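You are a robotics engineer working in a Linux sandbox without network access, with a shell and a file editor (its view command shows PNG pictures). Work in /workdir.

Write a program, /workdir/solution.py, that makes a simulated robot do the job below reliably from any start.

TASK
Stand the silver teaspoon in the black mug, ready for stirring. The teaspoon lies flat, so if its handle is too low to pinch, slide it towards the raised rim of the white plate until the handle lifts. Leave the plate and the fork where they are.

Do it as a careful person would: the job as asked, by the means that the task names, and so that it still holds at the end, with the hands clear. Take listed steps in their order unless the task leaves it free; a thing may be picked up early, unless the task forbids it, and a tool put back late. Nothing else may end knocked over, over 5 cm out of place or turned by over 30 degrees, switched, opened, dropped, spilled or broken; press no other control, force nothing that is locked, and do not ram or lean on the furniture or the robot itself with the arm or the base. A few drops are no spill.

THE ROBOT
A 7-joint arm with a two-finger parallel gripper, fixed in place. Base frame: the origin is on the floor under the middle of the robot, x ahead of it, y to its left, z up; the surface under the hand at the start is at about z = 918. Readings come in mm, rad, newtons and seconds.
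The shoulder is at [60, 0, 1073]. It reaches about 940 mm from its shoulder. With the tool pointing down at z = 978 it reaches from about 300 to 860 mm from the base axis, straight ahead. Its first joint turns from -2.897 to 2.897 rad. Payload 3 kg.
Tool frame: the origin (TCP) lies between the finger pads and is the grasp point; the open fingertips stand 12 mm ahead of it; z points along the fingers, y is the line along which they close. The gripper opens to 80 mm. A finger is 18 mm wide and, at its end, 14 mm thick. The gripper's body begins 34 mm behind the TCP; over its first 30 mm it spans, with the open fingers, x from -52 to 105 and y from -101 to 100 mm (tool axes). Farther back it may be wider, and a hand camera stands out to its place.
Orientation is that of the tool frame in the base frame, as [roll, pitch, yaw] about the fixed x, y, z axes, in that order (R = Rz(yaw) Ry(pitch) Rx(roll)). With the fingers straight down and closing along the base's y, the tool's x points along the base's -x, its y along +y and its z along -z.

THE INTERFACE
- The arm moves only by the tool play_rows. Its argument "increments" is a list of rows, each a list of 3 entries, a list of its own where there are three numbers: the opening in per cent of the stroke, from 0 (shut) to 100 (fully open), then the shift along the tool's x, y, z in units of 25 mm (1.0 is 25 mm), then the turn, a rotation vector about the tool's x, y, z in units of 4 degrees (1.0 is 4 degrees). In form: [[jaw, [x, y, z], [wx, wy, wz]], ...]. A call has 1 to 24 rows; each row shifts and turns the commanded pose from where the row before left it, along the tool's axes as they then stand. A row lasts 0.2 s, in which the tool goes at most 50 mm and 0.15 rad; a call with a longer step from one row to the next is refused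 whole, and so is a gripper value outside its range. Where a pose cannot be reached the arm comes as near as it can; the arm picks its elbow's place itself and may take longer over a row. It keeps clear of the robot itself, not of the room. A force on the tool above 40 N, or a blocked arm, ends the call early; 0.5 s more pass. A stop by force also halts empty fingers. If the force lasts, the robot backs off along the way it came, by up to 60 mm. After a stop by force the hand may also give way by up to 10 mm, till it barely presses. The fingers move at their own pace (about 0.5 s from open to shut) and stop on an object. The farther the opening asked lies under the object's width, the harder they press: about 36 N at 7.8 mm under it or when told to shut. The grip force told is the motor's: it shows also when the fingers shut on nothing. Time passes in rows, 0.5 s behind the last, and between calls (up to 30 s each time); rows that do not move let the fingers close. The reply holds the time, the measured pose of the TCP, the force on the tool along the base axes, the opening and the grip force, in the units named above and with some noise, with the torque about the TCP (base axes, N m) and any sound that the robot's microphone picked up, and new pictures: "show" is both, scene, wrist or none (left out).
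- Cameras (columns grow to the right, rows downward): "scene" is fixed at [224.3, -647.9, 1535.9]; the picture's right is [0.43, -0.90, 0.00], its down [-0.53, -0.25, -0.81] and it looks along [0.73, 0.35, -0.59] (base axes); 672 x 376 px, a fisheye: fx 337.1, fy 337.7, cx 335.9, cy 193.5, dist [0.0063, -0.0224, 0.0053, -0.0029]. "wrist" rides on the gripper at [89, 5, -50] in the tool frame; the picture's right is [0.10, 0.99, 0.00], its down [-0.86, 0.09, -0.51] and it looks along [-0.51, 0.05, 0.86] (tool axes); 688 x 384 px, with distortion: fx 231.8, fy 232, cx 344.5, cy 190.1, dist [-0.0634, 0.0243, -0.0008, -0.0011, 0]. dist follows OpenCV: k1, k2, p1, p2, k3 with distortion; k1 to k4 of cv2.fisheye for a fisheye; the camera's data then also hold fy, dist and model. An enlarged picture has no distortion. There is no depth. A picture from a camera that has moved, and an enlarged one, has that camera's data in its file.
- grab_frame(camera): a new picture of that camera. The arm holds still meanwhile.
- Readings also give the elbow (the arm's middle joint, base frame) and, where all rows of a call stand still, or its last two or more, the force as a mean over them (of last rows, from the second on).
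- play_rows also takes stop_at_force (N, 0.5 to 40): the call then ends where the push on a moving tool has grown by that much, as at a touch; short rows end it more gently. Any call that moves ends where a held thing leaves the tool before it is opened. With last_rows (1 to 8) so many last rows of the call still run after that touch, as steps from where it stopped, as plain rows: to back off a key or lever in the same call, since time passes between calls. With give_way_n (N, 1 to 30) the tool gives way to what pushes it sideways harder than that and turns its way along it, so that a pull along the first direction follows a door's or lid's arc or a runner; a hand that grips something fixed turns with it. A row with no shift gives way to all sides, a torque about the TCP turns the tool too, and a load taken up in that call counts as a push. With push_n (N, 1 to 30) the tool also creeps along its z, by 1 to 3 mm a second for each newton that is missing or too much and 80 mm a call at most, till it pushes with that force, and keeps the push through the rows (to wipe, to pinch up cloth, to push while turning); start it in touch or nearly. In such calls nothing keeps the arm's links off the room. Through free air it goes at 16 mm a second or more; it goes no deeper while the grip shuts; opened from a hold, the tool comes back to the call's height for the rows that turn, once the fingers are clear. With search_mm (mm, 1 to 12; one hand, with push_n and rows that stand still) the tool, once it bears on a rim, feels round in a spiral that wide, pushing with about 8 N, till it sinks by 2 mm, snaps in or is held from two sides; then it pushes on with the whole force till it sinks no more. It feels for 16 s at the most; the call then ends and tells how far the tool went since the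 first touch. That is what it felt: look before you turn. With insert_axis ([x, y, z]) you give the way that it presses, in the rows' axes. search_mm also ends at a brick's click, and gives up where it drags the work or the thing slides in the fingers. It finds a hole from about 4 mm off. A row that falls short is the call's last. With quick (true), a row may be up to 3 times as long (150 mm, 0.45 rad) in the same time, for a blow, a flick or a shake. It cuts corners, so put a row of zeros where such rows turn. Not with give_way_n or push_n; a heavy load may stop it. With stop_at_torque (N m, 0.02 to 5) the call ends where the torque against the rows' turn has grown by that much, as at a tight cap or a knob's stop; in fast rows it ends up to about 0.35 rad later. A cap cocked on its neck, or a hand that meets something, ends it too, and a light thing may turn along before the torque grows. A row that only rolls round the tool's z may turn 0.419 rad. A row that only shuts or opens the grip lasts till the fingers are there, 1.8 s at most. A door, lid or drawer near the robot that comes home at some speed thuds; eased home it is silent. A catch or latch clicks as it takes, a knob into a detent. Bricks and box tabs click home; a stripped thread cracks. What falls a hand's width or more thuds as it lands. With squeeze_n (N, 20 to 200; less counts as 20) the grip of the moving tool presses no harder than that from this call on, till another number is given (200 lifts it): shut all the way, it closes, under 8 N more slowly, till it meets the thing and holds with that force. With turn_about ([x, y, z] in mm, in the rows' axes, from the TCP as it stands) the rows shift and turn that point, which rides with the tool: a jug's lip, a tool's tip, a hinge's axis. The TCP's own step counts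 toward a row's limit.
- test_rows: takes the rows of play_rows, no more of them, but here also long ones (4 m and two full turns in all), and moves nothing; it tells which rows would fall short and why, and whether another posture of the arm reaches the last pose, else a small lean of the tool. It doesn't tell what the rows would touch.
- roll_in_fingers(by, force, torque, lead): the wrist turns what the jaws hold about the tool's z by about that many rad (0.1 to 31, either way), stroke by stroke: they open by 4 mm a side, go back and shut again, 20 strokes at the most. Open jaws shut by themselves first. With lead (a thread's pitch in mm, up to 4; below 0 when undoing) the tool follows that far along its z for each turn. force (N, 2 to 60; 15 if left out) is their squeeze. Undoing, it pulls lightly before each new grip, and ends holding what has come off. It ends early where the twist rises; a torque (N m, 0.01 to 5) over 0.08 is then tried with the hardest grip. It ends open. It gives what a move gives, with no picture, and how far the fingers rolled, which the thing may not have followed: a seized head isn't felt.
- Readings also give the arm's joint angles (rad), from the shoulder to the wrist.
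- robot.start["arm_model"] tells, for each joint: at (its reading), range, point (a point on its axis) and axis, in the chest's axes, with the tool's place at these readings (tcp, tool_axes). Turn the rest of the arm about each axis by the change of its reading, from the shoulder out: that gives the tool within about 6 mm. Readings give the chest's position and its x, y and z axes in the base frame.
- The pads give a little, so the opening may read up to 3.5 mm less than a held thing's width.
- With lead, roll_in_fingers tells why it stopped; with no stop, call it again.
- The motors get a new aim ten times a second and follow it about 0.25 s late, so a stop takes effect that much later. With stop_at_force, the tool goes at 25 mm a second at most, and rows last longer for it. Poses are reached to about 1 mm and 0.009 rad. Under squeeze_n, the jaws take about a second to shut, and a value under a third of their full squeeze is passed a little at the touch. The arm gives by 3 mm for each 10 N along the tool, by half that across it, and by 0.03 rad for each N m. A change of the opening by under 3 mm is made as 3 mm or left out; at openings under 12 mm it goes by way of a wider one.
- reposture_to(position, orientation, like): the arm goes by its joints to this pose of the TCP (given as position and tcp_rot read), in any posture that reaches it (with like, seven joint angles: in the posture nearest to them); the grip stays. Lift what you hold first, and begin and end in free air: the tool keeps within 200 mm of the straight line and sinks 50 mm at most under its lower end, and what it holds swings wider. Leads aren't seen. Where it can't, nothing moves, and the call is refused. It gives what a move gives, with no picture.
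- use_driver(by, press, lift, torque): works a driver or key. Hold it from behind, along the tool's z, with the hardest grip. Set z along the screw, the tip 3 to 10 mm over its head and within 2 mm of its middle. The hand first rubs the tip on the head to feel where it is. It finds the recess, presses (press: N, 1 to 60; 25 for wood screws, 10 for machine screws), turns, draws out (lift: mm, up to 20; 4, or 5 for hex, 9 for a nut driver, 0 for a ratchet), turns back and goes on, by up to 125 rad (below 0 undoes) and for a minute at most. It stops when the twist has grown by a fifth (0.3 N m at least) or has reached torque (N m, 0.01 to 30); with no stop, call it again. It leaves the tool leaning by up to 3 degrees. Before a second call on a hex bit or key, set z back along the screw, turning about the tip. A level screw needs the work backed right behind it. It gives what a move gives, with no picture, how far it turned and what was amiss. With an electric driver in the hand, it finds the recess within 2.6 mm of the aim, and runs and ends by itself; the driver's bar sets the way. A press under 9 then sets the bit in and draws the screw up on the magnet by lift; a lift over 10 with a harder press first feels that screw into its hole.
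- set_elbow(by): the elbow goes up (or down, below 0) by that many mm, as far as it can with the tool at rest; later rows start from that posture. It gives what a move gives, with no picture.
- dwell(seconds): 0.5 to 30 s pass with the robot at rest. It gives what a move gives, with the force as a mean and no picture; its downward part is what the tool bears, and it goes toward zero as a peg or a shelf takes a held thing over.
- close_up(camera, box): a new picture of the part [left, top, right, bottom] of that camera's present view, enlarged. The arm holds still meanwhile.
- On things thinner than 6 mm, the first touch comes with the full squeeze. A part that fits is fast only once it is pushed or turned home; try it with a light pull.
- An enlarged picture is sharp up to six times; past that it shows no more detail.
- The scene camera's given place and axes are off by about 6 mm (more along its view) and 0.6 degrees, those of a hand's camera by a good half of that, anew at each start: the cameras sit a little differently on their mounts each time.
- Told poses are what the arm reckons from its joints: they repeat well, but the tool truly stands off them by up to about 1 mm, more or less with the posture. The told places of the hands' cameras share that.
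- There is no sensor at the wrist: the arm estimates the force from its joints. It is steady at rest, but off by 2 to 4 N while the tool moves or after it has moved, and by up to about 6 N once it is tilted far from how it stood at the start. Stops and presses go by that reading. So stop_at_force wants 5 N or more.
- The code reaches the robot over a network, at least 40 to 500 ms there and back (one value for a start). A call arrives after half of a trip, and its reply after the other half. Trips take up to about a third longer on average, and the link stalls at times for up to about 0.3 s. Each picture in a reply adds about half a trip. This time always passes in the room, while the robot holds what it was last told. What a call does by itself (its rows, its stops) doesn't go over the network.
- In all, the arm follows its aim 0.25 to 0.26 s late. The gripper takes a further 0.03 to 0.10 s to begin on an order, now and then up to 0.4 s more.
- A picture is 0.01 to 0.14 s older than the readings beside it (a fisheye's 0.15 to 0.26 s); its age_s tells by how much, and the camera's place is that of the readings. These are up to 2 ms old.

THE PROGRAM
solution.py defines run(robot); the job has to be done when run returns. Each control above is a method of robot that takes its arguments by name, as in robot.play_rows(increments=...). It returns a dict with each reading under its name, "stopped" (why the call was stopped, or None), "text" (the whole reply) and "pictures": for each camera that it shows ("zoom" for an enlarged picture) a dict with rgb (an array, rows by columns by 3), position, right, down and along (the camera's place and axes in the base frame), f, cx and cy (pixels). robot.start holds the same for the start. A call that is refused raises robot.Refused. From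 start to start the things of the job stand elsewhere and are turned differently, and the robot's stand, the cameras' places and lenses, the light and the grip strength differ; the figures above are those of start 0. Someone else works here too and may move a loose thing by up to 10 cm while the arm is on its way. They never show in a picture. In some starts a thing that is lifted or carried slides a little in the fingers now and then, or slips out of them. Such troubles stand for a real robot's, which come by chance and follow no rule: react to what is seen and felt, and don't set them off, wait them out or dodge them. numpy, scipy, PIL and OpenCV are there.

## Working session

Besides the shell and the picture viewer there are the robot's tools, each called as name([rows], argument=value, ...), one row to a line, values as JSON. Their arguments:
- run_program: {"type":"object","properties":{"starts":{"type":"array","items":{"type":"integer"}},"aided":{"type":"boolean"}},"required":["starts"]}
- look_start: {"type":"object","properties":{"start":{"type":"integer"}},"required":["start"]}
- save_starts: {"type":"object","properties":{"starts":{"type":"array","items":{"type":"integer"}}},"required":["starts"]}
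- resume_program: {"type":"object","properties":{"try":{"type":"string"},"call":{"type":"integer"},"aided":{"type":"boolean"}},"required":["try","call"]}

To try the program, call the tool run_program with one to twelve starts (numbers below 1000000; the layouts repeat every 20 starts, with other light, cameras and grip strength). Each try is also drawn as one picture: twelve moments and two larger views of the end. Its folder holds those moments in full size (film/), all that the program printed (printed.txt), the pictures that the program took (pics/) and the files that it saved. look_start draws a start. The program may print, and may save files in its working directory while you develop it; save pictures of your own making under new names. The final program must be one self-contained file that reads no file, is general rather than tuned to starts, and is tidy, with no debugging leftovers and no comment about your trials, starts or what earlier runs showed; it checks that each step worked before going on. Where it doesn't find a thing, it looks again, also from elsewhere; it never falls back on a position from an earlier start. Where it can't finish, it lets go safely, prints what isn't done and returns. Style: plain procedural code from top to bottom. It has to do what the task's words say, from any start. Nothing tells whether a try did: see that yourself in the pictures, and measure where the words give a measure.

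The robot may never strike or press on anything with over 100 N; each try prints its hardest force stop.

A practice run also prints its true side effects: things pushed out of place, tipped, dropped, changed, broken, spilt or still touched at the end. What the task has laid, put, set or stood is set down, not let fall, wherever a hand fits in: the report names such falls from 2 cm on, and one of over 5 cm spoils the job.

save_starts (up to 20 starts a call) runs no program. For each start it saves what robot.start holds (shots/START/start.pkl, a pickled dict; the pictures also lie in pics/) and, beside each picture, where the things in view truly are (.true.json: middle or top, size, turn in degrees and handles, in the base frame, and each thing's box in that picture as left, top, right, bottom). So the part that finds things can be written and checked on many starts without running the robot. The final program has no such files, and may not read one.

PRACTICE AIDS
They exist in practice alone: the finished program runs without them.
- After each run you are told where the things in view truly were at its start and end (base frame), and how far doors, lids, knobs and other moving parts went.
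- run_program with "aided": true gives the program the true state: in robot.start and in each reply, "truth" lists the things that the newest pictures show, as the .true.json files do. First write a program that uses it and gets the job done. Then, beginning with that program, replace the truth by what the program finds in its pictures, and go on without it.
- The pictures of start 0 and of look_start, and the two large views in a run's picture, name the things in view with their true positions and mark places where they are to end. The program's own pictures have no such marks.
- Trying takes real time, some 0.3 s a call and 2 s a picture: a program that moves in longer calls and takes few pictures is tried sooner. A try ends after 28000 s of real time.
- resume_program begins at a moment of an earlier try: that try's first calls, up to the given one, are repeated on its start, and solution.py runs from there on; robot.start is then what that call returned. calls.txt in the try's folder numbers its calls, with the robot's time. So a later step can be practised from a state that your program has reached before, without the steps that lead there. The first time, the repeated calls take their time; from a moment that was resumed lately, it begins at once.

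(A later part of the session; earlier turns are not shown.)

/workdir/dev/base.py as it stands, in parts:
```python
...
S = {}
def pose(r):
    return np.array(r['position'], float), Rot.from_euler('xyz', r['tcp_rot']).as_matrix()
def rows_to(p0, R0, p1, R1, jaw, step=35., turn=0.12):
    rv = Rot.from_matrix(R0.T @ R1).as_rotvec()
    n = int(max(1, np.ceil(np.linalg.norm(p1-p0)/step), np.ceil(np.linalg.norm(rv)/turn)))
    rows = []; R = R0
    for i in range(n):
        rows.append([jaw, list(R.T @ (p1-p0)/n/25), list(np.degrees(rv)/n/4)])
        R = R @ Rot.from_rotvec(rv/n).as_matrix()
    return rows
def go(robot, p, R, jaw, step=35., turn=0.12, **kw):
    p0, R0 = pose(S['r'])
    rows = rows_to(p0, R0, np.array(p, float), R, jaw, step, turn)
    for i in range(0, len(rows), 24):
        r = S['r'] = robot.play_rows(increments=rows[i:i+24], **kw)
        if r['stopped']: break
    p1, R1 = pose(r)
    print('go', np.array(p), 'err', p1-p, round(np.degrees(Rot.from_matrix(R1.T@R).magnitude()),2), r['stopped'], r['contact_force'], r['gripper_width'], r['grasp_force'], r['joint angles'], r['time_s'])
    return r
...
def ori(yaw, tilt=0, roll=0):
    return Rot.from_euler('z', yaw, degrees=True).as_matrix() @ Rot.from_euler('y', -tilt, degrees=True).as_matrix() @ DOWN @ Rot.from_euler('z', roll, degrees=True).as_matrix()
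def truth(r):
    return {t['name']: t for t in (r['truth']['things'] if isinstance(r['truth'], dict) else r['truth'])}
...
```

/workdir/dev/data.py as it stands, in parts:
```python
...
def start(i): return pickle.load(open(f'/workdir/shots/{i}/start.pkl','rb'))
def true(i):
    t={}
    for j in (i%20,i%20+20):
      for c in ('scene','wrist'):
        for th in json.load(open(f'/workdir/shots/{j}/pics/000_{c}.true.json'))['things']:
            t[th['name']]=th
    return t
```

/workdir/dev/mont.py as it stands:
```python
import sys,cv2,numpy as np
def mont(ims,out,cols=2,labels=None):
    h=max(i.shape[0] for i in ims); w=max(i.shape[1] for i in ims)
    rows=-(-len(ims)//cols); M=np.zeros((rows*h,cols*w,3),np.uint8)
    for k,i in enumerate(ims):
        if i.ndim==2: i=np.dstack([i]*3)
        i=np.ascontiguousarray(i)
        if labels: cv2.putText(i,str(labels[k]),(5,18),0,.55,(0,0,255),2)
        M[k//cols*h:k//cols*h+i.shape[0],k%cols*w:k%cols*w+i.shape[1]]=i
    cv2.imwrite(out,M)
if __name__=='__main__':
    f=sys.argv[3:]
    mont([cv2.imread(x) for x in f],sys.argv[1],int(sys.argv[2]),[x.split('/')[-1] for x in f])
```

View /workdir/pics/m.png

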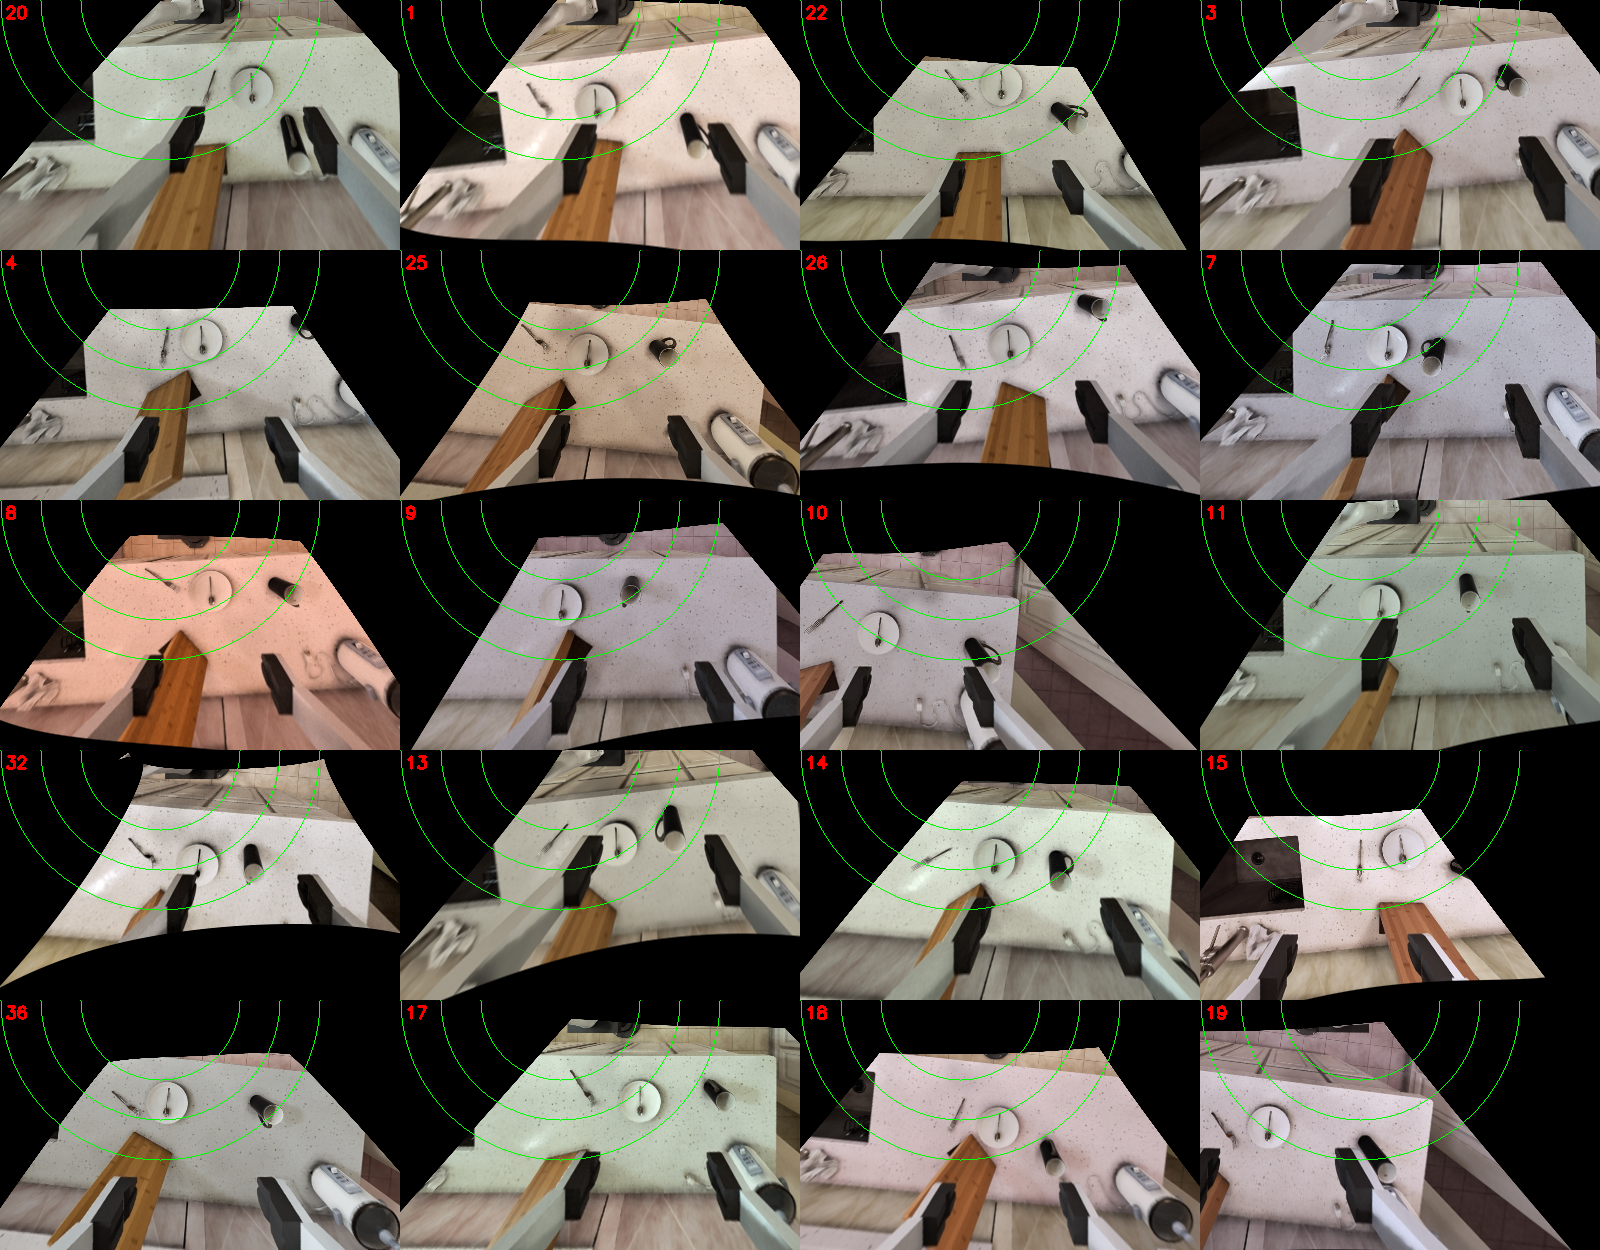

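```bash
cd /workdir; cat > dev/kin.py <<'EOF'
import numpy as np
from scipy.spatial.transform import Rotation as Rot
from scipy.optimize import least_squares
def fk(M, chest, q):
    R=np.eye(3); t=np.zeros(3); pts=[]; axes=[]
    for a,p,dq in zip(np.array(M['axis']),np.array(M['point']),np.array(q)-M['at']):
        a=a/np.linalg.norm(a)
        pts.append(R@p+t+chest); axes.append(R@a)
        Q=Rot.from_rotvec(a*dq).as_matrix()
        t=t+R@(p-Q@p); R=R@Q
    return R@np.array(M['tcp'])+t+chest, R@np.array(M['tool_axes']).T, np.array(pts), np.array(axes)
def ik(M,chest,p,R,q0,margin=0.05):
    lo,hi=np.array(M['range']).T
    def f(q):
        a,B,_,_=fk(M,chest,q)
        return np.r_[a-p,300*Rot.from_matrix(B@R.T).as_rotvec(),1*(q-q0)]
    s=least_squares(f,np.clip(q0,lo+margin+1e-3,hi-margin-1e-3),bounds=(lo+margin,hi-margin),max_nfev=60)
    return s.x,np.linalg.norm(s.fun[:6])
EOF
python3 - <<'EOF'
import sys; sys.path.insert(0,'/workdir/dev')
from base import *; from data import *; from kin import *
s=start(2); M=s['arm_model']; ch=np.array(s['chest position'])
print(fk(M,ch,[0.611, -0.546, -0.051, 2.937, -0.82, 0.426, -1.861])[:3], ori(-1,30,180))
for i in (2,7,16,9,4,13,1,0):
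    T=true(i); c=np.array(T['teaspoon']['centre']); yaw=T['teaspoon']['yaw']
    for al in (0,10,20,30):
        p=c+Rot.from_euler('z',yaw,degrees=True).apply([-117,0,8]); az=np.arctan2(p[1],p[0]-60)
        best=None
        for q5 in (0,-1,1):
            q,e=ik(M,ch,p,ori(yaw,al),np.array([az,-.4,0,2.6,q5,.7,az]))
            if best is None or e<best[1]-.5: best=(q,e)
        q,e=best
        print(i,al,q,round(e,1),fk(M,ch,q)[2][[3,4]].ravel().round())
EOF
```

```text
(array([380.84, 202.42, 994.17]), array([[ 0.87, -0.02,  0.5 ],
       [-0.01, -1.  , -0.01],
       [ 0.5 ,  0.  , -0.87]]), array([[  60.1 ,    0.1 , 1073.1 ],
       [  60.1 ,    0.1 , 1073.1 ],
       [ -74.32,  -94.09, 1343.17],
       [ -14.17,  -57.04, 1385.94],
       [ 254.28,  121.06, 1161.29],
       [ 254.28,  121.06, 1161.29],
       [ 330.94,  203.65, 1080.82]])) [[ 0.87 -0.02  0.5 ]
 [-0.02 -1.   -0.01]
 [ 0.5   0.   -0.87]]
2 0 [ 0.69 -0.47  0.    2.96  0.    0.66  0.71] 0.0 [   6.  -45. 1392.  236.  148. 1139.]
2 10 [ 1.27 -0.62 -0.69  2.99 -0.83  0.69  1.33] 0.1 [  71. -142. 1367.  246.  120. 1132.]
2 20 [ 1.76 -1.16 -1.17  2.99 -1.48  1.27  1.75] 0.6 [ 188. -257. 1229.  247.  119. 1132.]
2 30 [ 1.78 -0.97 -1.1   2.99 -1.57  1.17  1.9 ] 16.5 [ 181. -219. 1282.  234.  138. 1128.]
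7 0 [ 0.48 -0.49 -0.    2.93 -0.    0.7   0.46] 0.0 [  -8.  -36. 1390.  268.  107. 1151.]
7 10 [ 1.03 -0.67 -0.69  2.99 -0.8   0.69  1.03] 0.1 [  31. -152. 1361.  267.   71. 1140.]
7 20 [ 1.57 -1.4  -1.24  2.99 -1.56  1.41  1.45] 4.3 [ 137. -307. 1154.  271.   62. 1137.]
7 30 [ 1.41 -0.9  -1.06  2.99 -1.57  0.93  1.6 ] 25.3 [  96. -231. 1301.  269.   76. 1128.]
16 0 [ 0.15 -0.45  0.02  2.94  0.02  0.65  0.26] 0.0 [  -2.   -7. 1394.  292.   40. 1137.]
16 10 [ 0.83 -0.67 -0.85  2.99 -0.92  0.66  0.91] 0.1 [   2. -155. 1355.  283.   -6. 1125.]
16 20 [ 1.19 -1.24 -1.28  2.99 -1.57  1.17  1.25] 9.3 [  25. -300. 1198.  284.  -16. 1117.]
16 30 [-0.76 -0.53  0.67  2.98 -1.71 -0.31  1.83] 0.1 [  20.  109. 1378.  286.  -22. 1120.]
9 0 [ 0.08 -0.43 -0.    2.93 -0.    0.64  0.08] 0.0 [   5.   -4. 1395.  299.   19. 1136.]
9 10 [ 0.7  -0.63 -0.82  2.99 -0.85  0.59  0.65] 0.1 [  -8. -136. 1362.  282.  -27. 1121.]
9 20 [ 1.06 -1.22 -1.31  2.99 -1.57  1.07  1.02] 7.1 [ -13. -292. 1200.  281.  -48. 1109.]
9 30 [-0.09 -0.37 -0.19  2.99 -1.77 -0.07  1.5 ] 0.0 [  20.  -12. 1397.  278.  -62. 1105.]
4 0 [ 0.67 -0.46 -0.01  2.9  -0.01  0.7   0.59] 0.0 [  10.  -41. 1393.  255.  149. 1152.]
4 10 [ 0.8  -0.52 -0.16  2.99 -0.34  0.55  0.86] 0.1 [   9.  -71. 1388.  237.  130. 1139.]
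4 20 [ 1.33 -0.7  -0.79  2.99 -1.16  0.72  1.46] 0.1 [  78. -169. 1352.  251.  110. 1136.]
4 30 [ 1.64 -0.95 -1.05  2.99 -1.57  1.04  1.73] 10.0 [ 147. -227. 1291.  247.  119. 1133.]
13 0 [ 0.84 -0.29 -0.02  2.77 -0.01  0.65  0.73] 0.0 [  55.   -8. 1400.  256.  213. 1145.]
13 10 [ 0.76 -0.33  0.09  2.86 -0.19  0.49  0.91] 0.0 [  37.  -12. 1399.  234.  200. 1132.]
13 20 [ 0.58 -0.37  0.29  2.92 -0.41  0.34  1.13] 0.0 [  14.   -2. 1396.  218.  188. 1120.]
13 30 [ 0.19 -0.47  0.75  2.99 -0.41  0.16  1.23] 0.0 [ -40.   38. 1382.  196.  182. 1103.]
1 0 [ 0.49 -0.31 -0.02  2.82 -0.01  0.63  0.35] 0.0 [  45.  -10. 1399.  307.  124. 1139.]
1 10 [ 0.44 -0.37  0.04  2.93 -0.11  0.42  0.45] 0.0 [  26.  -12. 1398.  277.  113. 1122.]
1 20 [ 0.55 -0.38 -0.18  2.99 -0.68  0.24  0.89] 0.0 [  32.  -34. 1397.  271.   82. 1107.]
1 30 [-0.02 -0.37  0.32  2.99 -1.18 -0.02  1.37] 0.1 [  20.   27. 1396.  278.   65. 1103.]
0 0 [ 1.08  0.09  0.    2.34 -0.    0.72  1.03] 0.0 [ 112.   97. 1381.  261.  374. 1146.]
0 10 [ 1.11  0.06 -0.01  2.39 -0.26  0.61  1.26] 0.0 [ 106.   91. 1383.  244.  365. 1138.]
0 20 [ 1.13  0.05 -0.01  2.43 -0.59  0.57  1.55] 0.0 [ 103.   89. 1384.  234.  360. 1133.]
0 30 [ 1.15  0.05 -0.01  2.43 -0.91  0.6   1.85] 0.0 [ 101.   90. 1384.  224.  363. 1130.]
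```

```bash
cd /workdir; cat >> dev/kin.py <<'EOF'
def follow(M,ch,q,poses):
    out=[]
    q=np.array(q,float)
    for p,R in poses:
        for _ in range(4):
            a,B,pts,ax=fk(M,ch,q)
            e=np.r_[p-a,300*Rot.from_matrix(R@B.T).as_rotvec()]
            J=np.vstack([np.cross(ax,a-pts).T,300*ax.T])
            A=np.vstack([J,[0,0,15,0,0,0,0],10*np.eye(7)]); b=np.r_[e,-15*q[2],np.zeros(7)]
            q=q+np.clip(np.linalg.lstsq(A,b,rcond=None)[0],-.3,.3)
        out.append(q)
    return np.array(out),np.linalg.norm(e)
EOF
python3 - <<'EOF'
import sys; sys.path.insert(0,'/workdir/dev')
from base import *; from data import *; from kin import *
s=start(2); M=s['arm_model']; ch=np.array(s['chest position'])
for i in (1,9,6,10,17,13):
    T=true(i); c=np.array(T['teaspoon']['centre']); m=T['mug']; z=m['foot_top_z'][0]
    mc=np.array(m['centre'])-19*np.array([np.cos(np.radians(m['yaw'])),np.sin(np.radians(m['yaw'])),0]); mc[2]=z
    az=np.degrees(np.arctan2(mc[1],mc[0]-60))
    for phi in (-80,-60,-45,-30,-15,0,15,30,50):
        p0=c+[-30,0,130]; a0=np.arctan2(p0[1],p0[0]-60)
        q,e=ik(M,ch,p0,ori(0),np.array([a0,-.4,0,2.6,0,.7,a0]))
        poses=[(p0,ori((az+phi+180)*t)) for t in np.linspace(0,1,12)]
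        poses+=[(p0+(mc+[0,0,240]-p0)*t,ori(az+phi,78*t,180)) for t in np.linspace(0,1,20)]
        poses+=[(mc+[0,0,240-115*t],ori(az+phi,78,180)) for t in np.linspace(0,1,6)]
        Q,e=follow(M,ch,q,poses)
        print(i,round(az),phi,Q[-1],round(e),'wrist',(fk(M,ch,Q[-1])[2][4]-[0,0,z]).round(),'q5',Q[:,4].min().round(2),Q[:,4].max().round(2),'q6',Q[:,5].min().round(2),'q7',Q[:,6].min().round(2),Q[:,6].max().round(2))
EOF
```

```text
1 50 -80 [ 1.12  1.28 -0.    0.48 -1.35  1.6  -1.38] 13 wrist [375. 646. 185.] q5 -1.35 -0.0 q6 0.93 q7 -2.2 0.41
1 50 -60 [ 1.06  0.85 -0.    1.19 -1.53  1.18 -1.14] 0 wrist [389. 585. 204.] q5 -1.53 -0.0 q6 0.77 q7 -2.55 0.41
1 50 -45 [ 1.    0.72 -0.    1.4  -1.74  0.91 -1.03] 0 wrist [409. 538. 213.] q5 -1.74 -0.0 q6 0.58 q7 -2.81 0.41
1 50 -30 [ 0.92  0.66 -0.    1.48 -2.03  0.64 -0.88] 0 wrist [438. 500. 223.] q5 -2.03 -0.0 q6 0.34 q7 -3.07 0.41
1 50 -15 [ 0.86  0.66  0.    1.44 -2.44  0.4  -0.61] 0 wrist [470. 481. 239.] q5 -2.44 0.03 q6 0.07 q7 -3.33 0.41
1 50 0 [ 0.87  0.68 -0.    1.37  3.14  0.27 -6.28] 0 wrist [476. 488. 254.] q5 -0.0 3.14 q6 -0.08 q7 -6.28 0.41
1 50 15 [ 0.87  0.66 -0.    1.44  2.44  0.4  -5.68] 0 wrist [470. 481. 239.] q5 -0.0 2.44 q6 0.23 q7 -5.68 0.41
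1 50 30 [ 0.81  0.66  0.    1.48  2.03  0.64 -5.4 ] 0 wrist [494. 453. 223.] q5 -0.0 2.03 q6 0.54 q7 -5.4 0.41
1 50 50 [ 0.71  0.76  0.    1.35  1.67  1.   -5.22] 0 wrist [552. 425. 210.] q5 -0.0 1.67 q6 0.93 q7 -5.22 0.41
9 46 -80 [ 1.21  0.16 -0.    2.26 -1.26  1.56 -0.7 ] 0 wrist [218. 419. 234.] q5 -1.26 -0.0 q6 0.85 q7 -2.49 0.06
9 46 -60 [ 1.17 -0.01  0.    2.48 -1.56  1.31 -0.69] 0 wrist [210. 352. 234.] q5 -1.56 -0.0 q6 0.66 q7 -2.84 0.06
9 46 -45 [ 1.09 -0.12  0.    2.6  -1.85  1.1  -0.65] 0 wrist [219. 305. 237.] q5 -1.85 -0.0 q6 0.44 q7 -3.1 0.06
9 46 -30 [ 0.98 -0.2   0.    2.67 -2.21  0.89 -0.54] 0 wrist [239. 266. 242.] q5 -2.21 0.03 q6 0.14 q7 -3.36 0.06
9 46 -15 [ 1.02  0.26 -0.    2.74  0.49 -1.24 -3.21] 0 wrist [214. 252.  82.] q5 -0.15 0.73 q6 -1.24 q7 -3.62 0.06
9 46 0 [ 0.81 -0.24 -0.    2.68  3.14  0.65 -6.28] 0 wrist [279. 229. 254.] q5 -0.0 3.14 q6 -0.03 q7 -6.28 0.06
9 46 15 [ 0.74 -0.24 -0.    2.68  2.64  0.72 -5.97] 0 wrist [293. 213. 250.] q5 -0.0 2.64 q6 0.3 q7 -5.97 0.06
9 46 30 [ 0.64 -0.2  -0.    2.67  2.21  0.89 -5.75] 0 wrist [318. 191. 242.] q5 -0.0 2.21 q6 0.66 q7 -5.75 0.06
9 46 50 [ 0.5  -0.09 -0.    2.57  1.75  1.17 -5.62] 0 wrist [373. 169. 236.] q5 -0.0 1.75 q6 1.0 q7 -5.62 0.06
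6 72 -80 [ 1.57  0.48 -0.    1.75 -1.32  1.55 -0.9 ] 0 wrist [ 59. 573. 222.] q5 -1.32 -0.0 q6 0.88 q7 -2.43 0.58
6 72 -60 [ 1.52  0.31 -0.    2.01 -1.59  1.24 -0.84] 0 wrist [ 85. 511. 225.] q5 -1.59 -0.0 q6 0.69 q7 -2.78 0.58
6 72 -45 [ 1.45  0.22  0.    2.14 -1.86  1.01 -0.77] 0 wrist [117. 475. 230.] q5 -1.86 -0.0 q6 0.48 q7 -3.04 0.58
6 72 -30 [ 1.37  0.16  0.    2.2  -2.19  0.79 -0.63] 0 wrist [153. 451. 238.] q5 -2.19 0.01 q6 0.22 q7 -3.3 0.58
6 72 -15 [ 1.3   0.14  0.    2.2  -2.62  0.61 -0.38] 0 wrist [184. 442. 248.] q5 -2.62 0.13 q6 -0.1 q7 -3.56 0.58
6 72 0 [ 1.26  0.13  0.    2.18  3.14  0.54 -6.28] 0 wrist [201. 440. 254.] q5 -0.0 3.14 q6 -0.03 q7 -6.28 0.58
6 72 15 [ 1.22  0.14 -0.    2.2   2.62  0.61 -5.9 ] 0 wrist [216. 432. 248.] q5 -0.0 2.62 q6 0.28 q7 -5.9 0.58
6 72 30 [ 1.15  0.16 -0.    2.2   2.19  0.79 -5.66] 0 wrist [247. 421. 238.] q5 -0.0 2.19 q6 0.61 q7 -5.66 0.58
6 72 50 [ 1.04  0.24  0.    2.11  1.76  1.08 -5.49] 0 wrist [305. 422. 228.] q5 -0.0 1.76 q6 1.02 q7 -5.49 0.58
10 5 -80 [ 0.39  0.52 -0.    1.7  -1.32  1.55 -0.91] 0 wrist [599. 223. 221.] q5 -1.32 -0.0 q6 0.89 q7 -2.46 -0.63
10 5 -60 [ 0.34  0.34 -0.    1.97 -1.59  1.23 -0.85] 0 wrist [552. 174. 225.] q5 -1.59 -0.0 q6 0.64 q7 -2.81 -0.63
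10 5 -45 [ 0.27  0.25 -0.    2.1  -1.86  1.   -0.78] 0 wrist [531. 131. 230.] q5 -1.86 -0.0 q6 0.42 q7 -3.07 -0.63
10 5 -30 [ 0.19  0.19  0.    2.16 -2.19  0.78 -0.64] 0 wrist [523.  88. 237.] q5 -2.19 0.02 q6 0.17 q7 -3.33 -0.63
10 5 -15 [ 0.12  0.17  0.    2.16 -2.61  0.6  -0.38] 0 wrist [527.  56. 248.] q5 -2.61 0.24 q6 -0.1 q7 -3.59 -0.38
10 5 0 [ 0.08  0.17 -0.    2.14  3.14  0.53 -6.28] 0 wrist [532.  40. 254.] q5 -0.0 3.14 q6 0.03 q7 -6.28 -0.63
10 5 15 [ 0.05  0.17 -0.    2.16  2.61  0.6  -5.9 ] 0 wrist [530.  24. 248.] q5 -0.0 2.61 q6 0.33 q7 -5.9 -0.63
10 5 30 [-0.02  0.19 -0.    2.16  2.19  0.78 -5.65] 0 wrist [532.  -9. 237.] q5 -0.0 2.19 q6 0.64 q7 -5.65 -0.63
10 5 50 [-0.13  0.27  0.    2.07  1.76  1.08 -5.48] 0 wrist [554. -63. 228.] q5 -0.0 1.76 q6 1.04 q7 -5.48 -0.63
17 64 -80 [ 1.37  1.41 -0.02  0.2  -1.33  1.63 -1.55] 154 wrist [205. 697. 205.] q5 -1.34 -0.0 q6 1.0 q7 -2.07 0.79
17 64 -60 [ 1.3   0.94 -0.    1.07 -1.51  1.18 -1.18] 0 wrist [241. 662. 201.] q5 -1.51 -0.0 q6 0.84 q7 -2.42 0.79
17 64 -45 [ 1.24  0.79 -0.    1.3  -1.73  0.9  -1.06] 0 wrist [272. 622. 210.] q5 -1.73 -0.0 q6 0.63 q7 -2.68 0.79
17 64 -30 [ 1.17  0.73 -0.    1.39 -2.    0.63 -0.92] 0 wrist [310. 592. 220.] q5 -2.0 -0.0 q6 0.38 q7 -2.94 0.79
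17 64 -15 [ 1.11  0.72  0.    1.35 -2.4   0.38 -0.65] 0 wrist [347. 581. 237.] q5 -2.4 0.0 q6 0.1 q7 -3.2 0.79
17 64 0 [ 1.12  0.75 -0.    1.26  3.14  0.23 -6.28] 0 wrist [349. 592. 254.] q5 -0.0 3.14 q6 -0.1 q7 -6.28 0.79
17 64 15 [ 1.12  0.73 -0.    1.35  2.4   0.38 -5.64] 0 wrist [342. 583. 237.] q5 -0.0 2.4 q6 0.23 q7 -5.64 0.79
17 64 30 [ 1.06  0.73  0.    1.39  2.    0.63 -5.37] 0 wrist [374. 561. 220.] q5 -0.0 2.0 q6 0.54 q7 -5.37 0.79
17 64 50 [ 0.97  0.83  0.    1.25  1.65  0.99 -5.18] 0 wrist [437. 548. 207.] q5 -0.0 1.65 q6 0.94 q7 -5.18 0.79
13 66 -80 [ 1.49  0.38 -0.    1.92 -1.31  1.55 -0.83] 0 wrist [102. 533. 226.] q5 -1.31 -0.0 q6 0.93 q7 -2.2 0.7
13 66 -60 [ 1.44  0.21 -0.    2.17 -1.59  1.26 -0.79] 0 wrist [120. 468. 229.] q5 -1.59 -0.0 q6 0.75 q7 -2.55 0.7
13 66 -45 [ 1.37  0.11  0.    2.29 -1.87  1.04 -0.72] 0 wrist [147. 428. 233.] q5 -1.87 -0.0 q6 0.54 q7 -2.81 0.7
13 66 -30 [ 1.28  0.05  0.    2.35 -2.21  0.82 -0.59] 0 wrist [180. 401. 240.] q5 -2.21 -0.0 q6 0.28 q7 -3.07 0.7
13 66 -15 [ 1.2   0.03  0.    2.36 -2.63  0.66 -0.35] 0 wrist [210. 387. 249.] q5 -2.63 0.04 q6 -0.03 q7 -3.33 0.7
13 66 0 [ 1.16  0.02  0.    2.34  3.14  0.59 -6.28] 0 wrist [228. 382. 254.] q5 -0.0 3.14 q6 -0.07 q7 -6.28 0.7
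13 66 15 [ 1.11  0.03 -0.    2.36  2.64  0.66 -5.94] 0 wrist [244. 372. 249.] q5 -0.0 2.64 q6 0.24 q7 -5.94 0.7
13 66 30 [ 1.03  0.05 -0.    2.35  2.21  0.82 -5.7 ] 0 wrist [274. 359. 240.] q5 -0.0 2.21 q6 0.57 q7 -5.7 0.7
13 66 50 [ 0.92  0.14 -0.    2.26  1.77  1.11 -5.54] 0 wrist [332. 355. 231.] q5 -0.0 1.77 q6 0.96 q7 -5.54 0.7
```

```bash
cd /workdir; cat > dev/aided.py <<'EOF'
def heading(d): return np.array([np.cos(np.radians(d)),np.sin(np.radians(d)),0])
def path(robot, poses, jaw, step=35., turn=.12, **kw):
    p0,R0 = pose(S['r']); rows=[]
    for p,R in poses:
        rows += rows_to(p0,R0,p,R,jaw,step,turn); p0,R0=p,R
    for i in range(0,len(rows),24):
        r = S['r'] = robot.play_rows(increments=rows[i:i+24], **kw)
        if r['stopped']: break
    p1,R1=pose(r)
    print('path', p, 'err', p1-p, round(np.degrees(Rot.from_matrix(R1.T@R).magnitude()),2), r['stopped'], r['gripper_width'], r['joint angles'], r['time_s'])
    return r
def swing(robot,p,R,jaw,seed):
    M=robot.start['arm_model']; ch=np.array(robot.start['chest position'])
    q0=np.array(S['r']['joint angles']); p0,_=pose(S['r'])
    q1,e=ik(M,ch,p,R,np.array(seed)); print('goal',q1,e)
    return path(robot,[(p0+(p-p0)*t, fk(M,ch,q0+(q1-q0)*t)[1]) for t in np.linspace(0,1,31)[1:-1]]+[(p,R)],jaw,turn=.14)
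def run(robot):
    S['r'] = robot.start
    T = truth(robot.start); log=[]
    def look(tag):
        g=robot.grab_frame(camera='wrist'); t=truth(g); T.update(t); log.append((tag,S['r'],g))
        pickle.dump(log, open('log.pkl','wb'))
        p,R=pose(S['r']); s=t.get('teaspoon')
        print('##',tag,[(n[:3],t[n]['centre'],t[n]['yaw'],t[n]['tilt']) for n in ('teaspoon','mug','side plate') if n in t], 'inhand',None if s is None else (R.T@(s['centre']-p), R.T@(s['handles'][0]-p)), S['r']['gripper_width'])
    for az in (30,-10,60):
        if 'teaspoon' in T and 'mug' in T: break
        go(robot, heading(az)*380+[0,0,1250], ori(az), 100); look('survey')
    z=T['side plate']['foot_top_z'][0]; U=np.array([0,0,1.])
    def plate():
        c=np.array(T['side plate']['centre']); c[2]=z; return c
    c=plate(); yaw=T['teaspoon']['yaw']
    go(robot,c+[-80,0,270],ori(yaw),100)
    go(robot,c+[-30,0,110],ori(yaw),28); look('near')
    c=np.array(T['teaspoon']['centre']); c[2]=z; yaw=T['teaspoon']['yaw']; u=heading(yaw)
    R=ori(yaw,20)
    go(robot,c+u*69.5+U*45,R,28); look('above tip')
    go(robot,c+u*69.5+U*25,R,28,step=3,stop_at_force=6); look('behind tip')
    path(robot,[(c+u*60+U*22.5,R),(c+u*5+U*21.5,ori(yaw,10))],28,step=4,stop_at_force=8); look('slid')
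    go(robot,c+u*10+U*70,ori(yaw,0),28)
    go(robot,c-u*90+U*90,ori(yaw,0),40); look('pregrasp')
    c=np.array(T['teaspoon']['centre']); c[2]=z; yaw=T['teaspoon']['yaw']; u=heading(yaw); R=ori(yaw)
    g=c-u*52
    go(robot,g+U*50,R,40)
    go(robot,g+U*22,R,40,step=4,stop_at_force=6); look('around')
    go(robot,g+U*22,R,0); look('gripped')
    go(robot,g+U*70,R,0,step=15); look('lifted')
    go(robot,plate()-u*60+U*150,R,0,step=25); look('high')
    def mug():
        m=T['mug']; mc=np.array(m['centre'])-18*heading(m['yaw']); mc[2]=z; return mc,m['yaw']
    mc,my=mug(); az=np.degrees(np.arctan2(mc[1],mc[0]-60))
    side=-1 if heading(az-45)@heading(my)>-.6 else 1
    a=az+45*side; v=heading(a); R=ori(a,75,180)
    swing(robot,mc-v*100+U*230,R,0,[np.radians(az)-.2*side,.2,0,2.1,1.8*side,1,.8*side]); look('facing')
    mc,my=mug()
    go(robot,mc+v*10+U*240,R,0); look('over')
    go(robot,mc+v*10+U*190,R,0,step=5,stop_at_force=8); look('half')
    go(robot,mc+v*5+U*145,R,0,step=5,stop_at_force=8)
    r=go(robot,mc+v*5+U*115,R,0,step=1,stop_at_force=5); look('down')
    p,_=pose(r); print('height',p[2]-z)
    go(robot,p,R,40); look('released')
    go(robot,p-v*60+U*30,R,40,step=12); look('back')
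    go(robot,p-v*130+U*70,R,100); look('end')
EOF
cat dev/base.py dev/kin.py dev/aided.py > solution.py
```

```text
(no output)
```

run_program(starts=[2], aided=true)

```text
start 2: the program ran to its end; ended at 53 s after 38 calls; force stops 0; side effects: plate was pushed out of place; plate was to be left alone; picture: runs/006_start2/film.png
truly, at the start (base frame, mm): teaspoon middle [421.0, 202.0, 924.0], turned -1.0 degrees; mug middle [543.0, 504.0, 958.0], turned 120.0 degrees; side plate middle [421.0, 202.0, 921.0], turned -1.0 degrees; fork middle [419.0, -21.0, 923.0], turned 38.0 degrees
truly, at the end (base frame, mm): teaspoon middle [361.0, 213.0, 924.0], turned -7.0 degrees; mug middle [543.0, 504.0, 958.0], turned 120.0 degrees; side plate middle [361.0, 204.0, 921.0], turned -1.0 degrees; second corner drawer middle [518.0, 381.0, 764.0], slid to 0.0 (shut 0.0, open 380.0)
truly, parts that move: second corner drawer slides from 0 (shut) to 380 (open) mm: 0 at the start, 0 to 0 on the way, 0 at the end; first corner drawer slides from 0 (shut) to 380 (open) mm: 0 at the start, 0 to 0 on the way, 0 at the end; rice cooker lever turns from 0 (shut) to 12 (open) degrees: 0 at the start, 0 to 0 on the way, 0 at the end; third corner drawer slides from 0 (shut) to 380 (open) mm: 0 at the start, 0 to 0 on the way, 0 at the end
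mug', [543.0, 504.0, 958.0], 120.0, 0), ('sid', [361.0, 204.0, 921.0], -1.0, 0)] inhand (array([-232.03,  276.65,  -31.2 ]), array([-236.91,  274.79,  -49.58])) 0.0
go [ 562.    488.37 1151.  ] err [-0.8   0.43 -0.5 ] 0.3 None [-1.3, -0.4, 2.2] 0.0 34.9 [0.471, 0.222, 0.496, 1.908, -1.73, 0.965, -1.11] 33.7
## over [('tea', [361.0, 213.0, 924.0], -7.0, 5), ('mug', [543.0, 504.0, 958.0], 120.0, 0), ('sid', [361.0, 204.0, 921.0], -1.0, 0)] inhand (array([-271.87,  275.09, -133.65]), array([-276.81,  273.11, -152.  ])) 0.0
go [ 562.    488.37 1101.  ] err [ 0.2  -0.07 -0.6 ] 0.37 None [-1.7, 0.4, 1.7] 0.0 34.9 [0.489, 0.286, 0.482, 1.937, -1.812, 0.995, -0.998] 36.8
## half [('tea', [361.0, 213.0, 924.0], -7.0, 5), ('mug', [543.0, 504.0, 958.0], 120.0, 0), ('sid', [361.0, 204.0, 921.0], -1.0, 0)] inhand (array([-221.39,  276.21, -148.6 ]), array([-226.35,  274.22, -166.94])) 0.0
go [ 557.    488.39 1056.  ] err [0.3  0.21 0.8 ] 0.11 None [-1.1, -1.3, 1.7] 0.0 35.1 [0.513, 0.349, 0.471, 1.96, -1.869, 1.042, -0.916] 39.6
go [ 557.    488.39 1026.  ] err [-1.9   0.21 -1.3 ] 0.11 None [-1.2, -1.1, 1.0] 0.0 34.5 [0.531, 0.4, 0.461, 1.969, -1.913, 1.07, -0.859] 47.2
## down [('tea', [361.0, 213.0, 924.0], -7.0, 5), ('mug', [543.0, 504.0, 958.0], 120.0, 0), ('sid', [361.0, 204.0, 921.0], -1.0, 0)] inhand (array([-147.15,  276.66, -159.93]), array([-152.07,  274.77, -178.29])) 0.0
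height 113.70000000000005
go [ 555.1  488.6 1024.7] err [0. 0. 0.] 0.11 None [-1.2, -1.0, 0.9] 31.9 0.2 [0.531, 0.4, 0.461, 1.969, -1.913, 1.07, -0.859] 49.0
## released [('tea', [361.0, 213.0, 924.0], -7.0, 5), ('mug', [543.0, 504.0, 958.0], 120.0, 0), ('sid', [361.0, 204.0, 921.0], -1.0, 0)] inhand (array([-147.15,  276.66, -159.93]), array([-152.07,  274.77, -178.29])) 31.9
go [ 495.1   488.82 1054.7 ] err [-0.9  -0.02 -0.6 ] 0.11 None [-1.7, 0.2, 0.8] 31.9 0.0 [0.565, 0.258, 0.511, 2.087, -1.801, 1.11, -0.871] 51.2
## back [('tea', [361.0, 213.0, 924.0], -7.0, 5), ('mug', [543.0, 504.0, 958.0], 120.0, 0), ('sid', [361.0, 204.0, 921.0], -1.0, 0)] inhand (array([-159.64,  276.58,  -93.56]), array([-164.56,  274.68, -111.92])) 31.9
go [ 425.1   489.08 1094.7 ] err [ 0.3  -0.58 -0.2 ] 0.05 None [-1.2, -0.3, 1.2] 80.2 0.1 [0.609, 0.094, 0.574, 2.183, -1.646, 1.141, -0.925] 52.9
## end [('tea', [361.0, 213.0, 924.0], -7.0, 5), ('mug', [543.0, 504.0, 958.0], 120.0, 0), ('sid', [361.0, 204.0, 921.0], -1.0, 0)] inhand (array([-181.36,  275.56,  -17.09]), array([-186.28,  273.63,  -35.45])) 80.2
```

```bash
cd /workdir; head -12 runs/006_start2/printed.txt | sed 's/\.0\b//g' | cut -c1-230; P=runs/006_start2/pics; python3 dev/mont.py pics/m.png 2 $(ls $P/*wrist.png | sed -n '3,6p')
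```

```text
go [ 341.  202. 1181.] err [-0.4  0.3  0. ] 0.11 None [-1.2, 1.4, -0.1] 80.2 0 [0.408, -0.689, 0.162, 2.416, 0.103, 1.412, 0.538] 1.6
go [ 391.  202. 1021.] err [0.3 0.2 0.3] 0.15 None [-0.6, 1.5, 0.3] 22.8 0.1 [0.368, -0.431, 0.178, 2.642, 0.093, 0.929, 0.494] 3.4
## near [('tea', [421, 202, 924], -1, 0), ('mug', [543, 504, 958], 120, 0), ('sid', [421, 202, 921], -1, 0)] inhand (array([-29.89,   0.48,  97.24]), array([-9.9 ,  0.13, 97.28])) 22.8
go [490.49 200.79 956.  ] err [-0.09 -0.09 -0.5 ] 0.23 None [-0.7, 1.3, -0.4] 22.8 0 [0.133, -0.126, 0.3, 2.655, -0.377, 0.309, 0.794] 5.3
## above tip [('tea', [421, 202, 924], -1, 0), ('mug', [543, 504, 958], 120, 0), ('sid', [421, 202, 921], -1, 0)] inhand (array([76.02,  0.21,  5.64]), array([94.79, -0.09, -1.26])) 22.8
go [490.49 200.79 936.  ] err [0.91 0.61 0.8 ] 0.23 None [-0.5, 3.2, 1.2] 22.8 0 [0.098, -0.07, 0.316, 2.651, -0.485, 0.264, 0.883] 7.8
## behind tip [('tea', [421, 202, 924], -1, 0), ('mug', [543, 504, 958], 120, 0), ('sid', [421, 202, 921], -1, 0)] inhand (array([ 70.5 ,  -0.48, -12.26]), array([ 89.27,  -0.78, -19.15])) 22.8
path [426.   201.91 932.5 ] err [0.1  0.09 1.  ] 0.23 None 21.7 [0.265, -0.202, 0.264, 2.749, -0.091, 0.445, 0.628] 12.3
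## slid [('tea', [358, 204, 925], -1, 4), ('mug', [543, 504, 958], 120, 0), ('sid', [362, 204, 921], -1, 0)] inhand (array([68.57,  0.59, -3.36]), array([87.46,  0.2 , -5.64])) 21.7
go [431.   201.83 981.  ] err [-0.2  -0.13 -0.9 ] 0.12 None [0.2, 2.6, -1.3] 20.1 0 [0.311, -0.25, 0.19, 2.599, 0.066, 0.789, 0.468] 13.8
go [ 331.01  203.57 1001.  ] err [-0.21 -0.17 -0.2 ] 0.24 None [0.4, 0.5, 0.3] 31.9 0.1 [0.415, -0.585, 0.243, 2.815, 0.168, 0.902, 0.534] 15.1
## pregrasp [('tea', [360, 211, 924], -8, 13), ('mug', [543, 504, 958], 120, 0), ('sid', [361, 204, 921], -1, 0)] inhand (array([-28.75,   8.17,  76.91]), array([-9.71,  9.82, 76.84])) 31.9
```

View /workdir/pics/m.png

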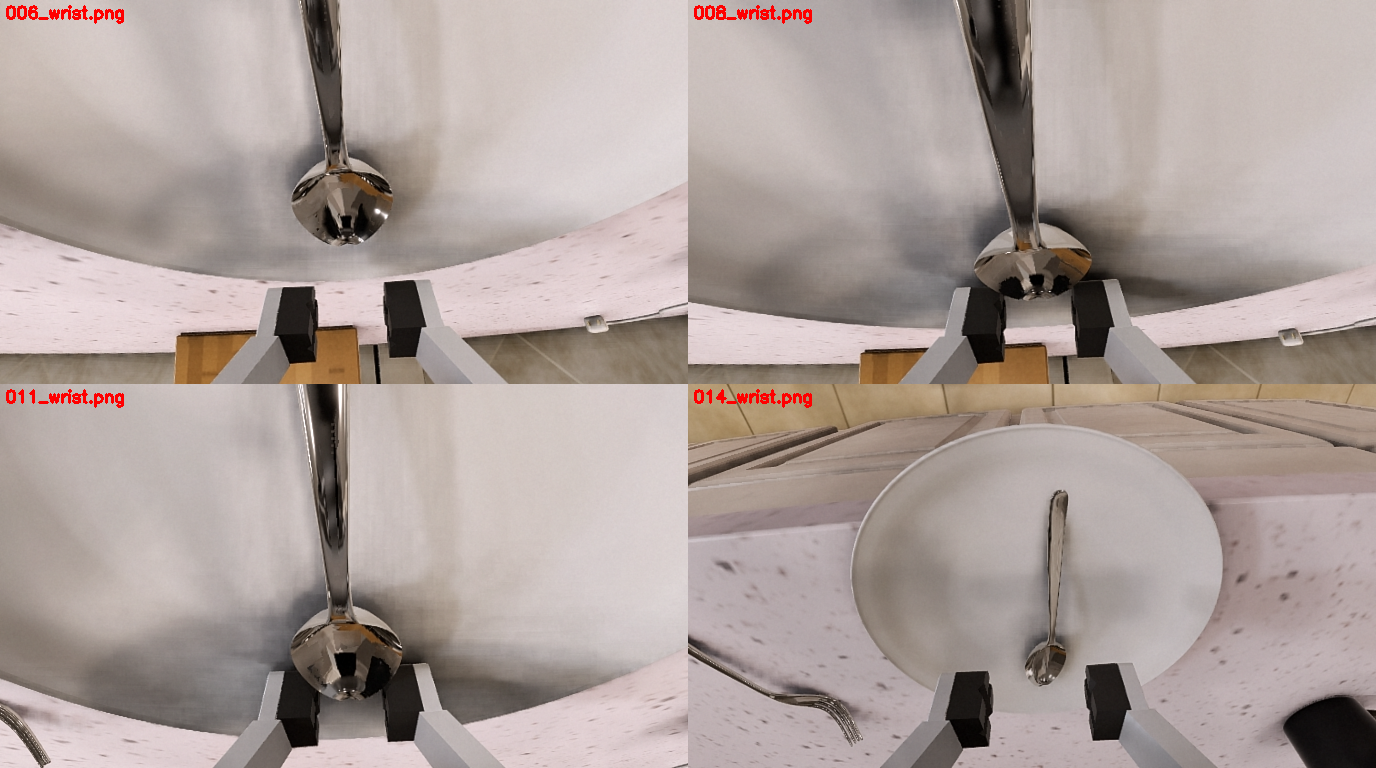

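```bash
cd /workdir; sed -n '1,/^def run/p' dev/aided.py | head -n -1 > dev/mv.py; cat dev/base.py dev/kin.py dev/mv.py | sed "s/^    print('go'/    if 0: print('go'/" > solution.py; cat >> solution.py <<'EOF'
def run(robot):
    S['r'] = robot.start
    T = truth(robot.start); U=np.array([0,0,1.])
    pl = T['side plate']; c = np.array(pl['centre']); c[2] = pl['foot_top_z'][0]
    R = ori(89); v=heading(89)
    go(robot, c+v*50+U*60, R, 0)
    h=18
    for rad in list(range(52,72,2))+[76,82,88]:
        go(robot, c+v*rad+U*(h+7), R, 0, step=8)
        r = go(robot, c+v*rad+U*(h-4), R, 0, step=.6, stop_at_force=5)
        d=np.array(r['position'])-c; h=d[2]
        print('TOUCH', round(d@v+9,1), round(h-18.3,1))
        go(robot, c+v*rad+U*(h+7), R, 0)
    go(robot, c+v*50+U*60, R, 0)
    yaw=-1; u=heading(yaw); R=ori(yaw,20)
    go(robot,c+u*76+U*50,R,18)
    go(robot,c+u*76+U*28,R,18,step=3,stop_at_force=6)
    for d,h in ((73,27),(70,26.5),(67,26),(64,26),(61,26),(58,26),(54,26),(50,26),(44,26)):
        r=go(robot,c+u*d+U*h,R,18,step=1)
        g=robot.close_up(camera='scene',box=[450,135,560,235]); t=truth(g)
        print(d,np.array(r['position'])-c,r['contact_force'],r['gripper_width'],[(t[n]['centre'],t[n]['yaw'],t[n]['tilt'],t[n]['foot_top_z']) for n in ('teaspoon','side plate')])
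    robot.grab_frame(camera='wrist')
EOF
```

```text
(no output)
```

run_program(starts=[2], aided=true)

```text
start 2: the program ran to its end; ended at 96 s after 62 calls; force stops 0; side effects: teaspoon is still touched; picture: runs/007_start2/film.png
truly, at the start (base frame, mm): teaspoon middle [421.0, 202.0, 924.0], turned -1.0 degrees; mug middle [543.0, 504.0, 958.0], turned 120.0 degrees; side plate middle [421.0, 202.0, 921.0], turned -1.0 degrees; fork middle [419.0, -21.0, 923.0], turned 38.0 degrees
truly, at the end (base frame, mm): teaspoon middle [392.0, 204.0, 924.0], turned -2.0 degrees; mug middle [543.0, 504.0, 958.0], turned 120.0 degrees; side plate middle [396.0, 203.0, 921.0], turned -3.0 degrees; second corner drawer middle [518.0, 381.0, 764.0], slid to 0.0 (shut 0.0, open 380.0); first corner drawer middle [514.0, -49.0, 764.0], slid to 0.0 (shut 0.0, open 380.0); bamboo stand middle [843.0, 88.0, 1026.0], turned 0.0 degrees
truly, parts that move: second corner drawer slides from 0 (shut) to 380 (open) mm: 0 at the start, 0 to 0 on the way, 0 at the end; first corner drawer slides from 0 (shut) to 380 (open) mm: 0 at the start, 0 to 0 on the way, 0 at the end
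TOUCH 60.5 0.3
TOUCH 62.5 0.2
TOUCH 64.8 0.1
TOUCH 67.1 0.1
TOUCH 68.9 -0.0
TOUCH 70.8 0.4
TOUCH 73.5 4.3
TOUCH 74.5 4.7
TOUCH 76.7 5.2
TOUCH 78.7 6.1
TOUCH 85.1 8.6
TOUCH 91.4 10.3
TOUCH 97.6 13.1
73 [72.5 -1.5 26.8] [0.2, 2.2, 1.6] 14.1 [([420.0, 203.0, 924.0], -2.0, 0, [917.0, 931.0]), ([420.0, 203.0, 921.0], -2.0, 0, [911.0, 931.0])]
70 [69.8 -0.8 26.7] [-0.2, 1.3, 0.1] 14.1 [([418.0, 203.0, 924.0], -1.0, 0, [917.0, 931.0]), ([420.0, 203.0, 921.0], -2.0, 0, [911.0, 931.0])]
67 [67.6 -1.3 26.1] [0.6, 2.2, -0.2] 14.1 [([416.0, 203.0, 924.0], -2.0, 0, [917.0, 931.0]), ([419.0, 203.0, 921.0], -2.0, 0, [911.0, 931.0])]
64 [63.9 -1.1 26.1] [1.3, 1.6, 0.6] 14.1 [([412.0, 203.0, 924.0], -2.0, 0, [917.0, 931.0]), ([416.0, 203.0, 921.0], -2.0, 0, [911.0, 931.0])]
61 [60.8 -0.9 25.7] [-0.4, 1.4, 1.4] 14.1 [([409.0, 203.0, 924.0], -2.0, 0, [917.0, 931.0]), ([413.0, 203.0, 921.0], -2.0, 0, [911.0, 931.0])]
58 [58.2 -1.4 25.8] [-0.8, 1.5, 0.8] 14.1 [([406.0, 203.0, 924.0], -2.0, 0, [917.0, 931.0]), ([410.0, 203.0, 921.0], -2.0, 0, [911.0, 931.0])]
54 [54.1 -0.4 25.8] [0.4, 0.7, 0.5] 14.1 [([402.0, 204.0, 924.0], -2.0, 0, [917.0, 931.0]), ([406.0, 203.0, 921.0], -2.0, 0, [911.0, 931.0])]
50 [49.7 -0.6 25.8] [0.1, 0.9, 0.5] 14.1 [([398.0, 204.0, 924.0], -2.0, 0, [917.0, 931.0]), ([402.0, 203.0, 921.0], -3.0, 0, [911.0, 931.0])]
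44 [43.7 -0.6 25.9] [0.3, 3.3, 0.0] 14.1 [([392.0, 204.0, 924.0], -2.0, 0, [917.0, 931.0]), ([396.0, 203.0, 921.0], -3.0, 0, [911.0, 931.0])]
```

```bash
cd /workdir; cat > dev/aided.py <<'EOF'
def run(robot):
    S['r'] = robot.start
    T = truth(robot.start); log=[]
    def look(tag):
        g=robot.grab_frame(camera='wrist'); t=truth(g); T.update(t); log.append((tag,S['r'],g))
        p,R=pose(S['r']); s=t.get('teaspoon')
        print('##',tag,S['r']['time_s'],*[(n[:3],*map(int,t[n]['centre']),int(t[n]['yaw']),t[n]['tilt']) for n in ('teaspoon','mug','side plate') if n in t], 'inhand',*([] if s is None else ((R.T@(s['centre']-p)).round(), (R.T@(s['handles'][0]-p)).round())), S['r']['gripper_width'], S['r']['stopped'] and 'STOP')
    for az in (30,-10,60):
        if 'teaspoon' in T and 'mug' in T: break
        go(robot, heading(az)*380+[0,0,1250], ori(az), 100); look('survey')
    z=T['side plate']['foot_top_z'][0]; U=np.array([0,0,1.])
    def plate():
        c=np.array(T['side plate']['centre']); c[2]=z; return c
    c=plate(); yaw=T['teaspoon']['yaw']
    go(robot,c+[-80,0,270],ori(yaw),100); look('far')
    go(robot,c+[-10,0,130],ori(yaw),100); look('near')
    c=np.array(T['teaspoon']['centre']); c[2]=z; yaw=T['teaspoon']['yaw']; u=heading(yaw); R=ori(yaw)
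    g=c-u*38
    go(robot,g+U*50,R,40); look('pregrasp')
    c=np.array(T['teaspoon']['centre']); c[2]=z; yaw=T['teaspoon']['yaw']; u=heading(yaw); R=ori(yaw)
    g=c-u*38
    go(robot,g+U*50,R,40)
    go(robot,g+U*26,R,40,step=4,stop_at_force=6)
    r=go(robot,g+U*10,R,40,step=.7,stop_at_force=5)
    g[2]=r['position'][2]+.5
    go(robot,g,R,40)
    go(robot,g,R,0); look('gripped')
    go(robot,g+U*30,R,0,step=8); look('lifted')
    go(robot,plate()-u*40+U*150,R,0,step=25); look('high')
    def mug():
        m=T['mug']; mc=np.array(m['centre'])-18*heading(m['yaw']); mc[2]=z; return mc,m['yaw']
    mc,my=mug(); az=np.degrees(np.arctan2(mc[1],mc[0]-60))
    side=-1 if heading(az-45)@heading(my)>-.6 else 1
    a=az+45*side; v=heading(a); R=ori(a,82,180)
    swing(robot,mc-v*100+U*230,R,0,[np.radians(az)-.2*side,.2,0,2.1,1.8*side,1,.8*side]); look('facing')
    mc,my=mug()
    go(robot,mc-v*2+U*230,R,0); look('over')
    mc,my=mug()
    go(robot,mc-v*2+U*230,R,0)
    go(robot,mc-v*2+U*135,R,0,step=5,stop_at_force=8)
    r=go(robot,mc-v*2+U*100,R,0,step=1,stop_at_force=5); look('down')
    p,_=pose(r); print('## height',p[2]-z)
    go(robot,p,R,40); look('released')
    go(robot,p-v*60+U*30,R,40,step=12)
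    go(robot,p-v*130+U*70,R,100); look('end')
    pickle.dump(log, open('log.pkl','wb'))
    print('.'*3000)
EOF
cat dev/base.py dev/kin.py dev/mv.py dev/aided.py > solution.py
```

```text
(no output)
```

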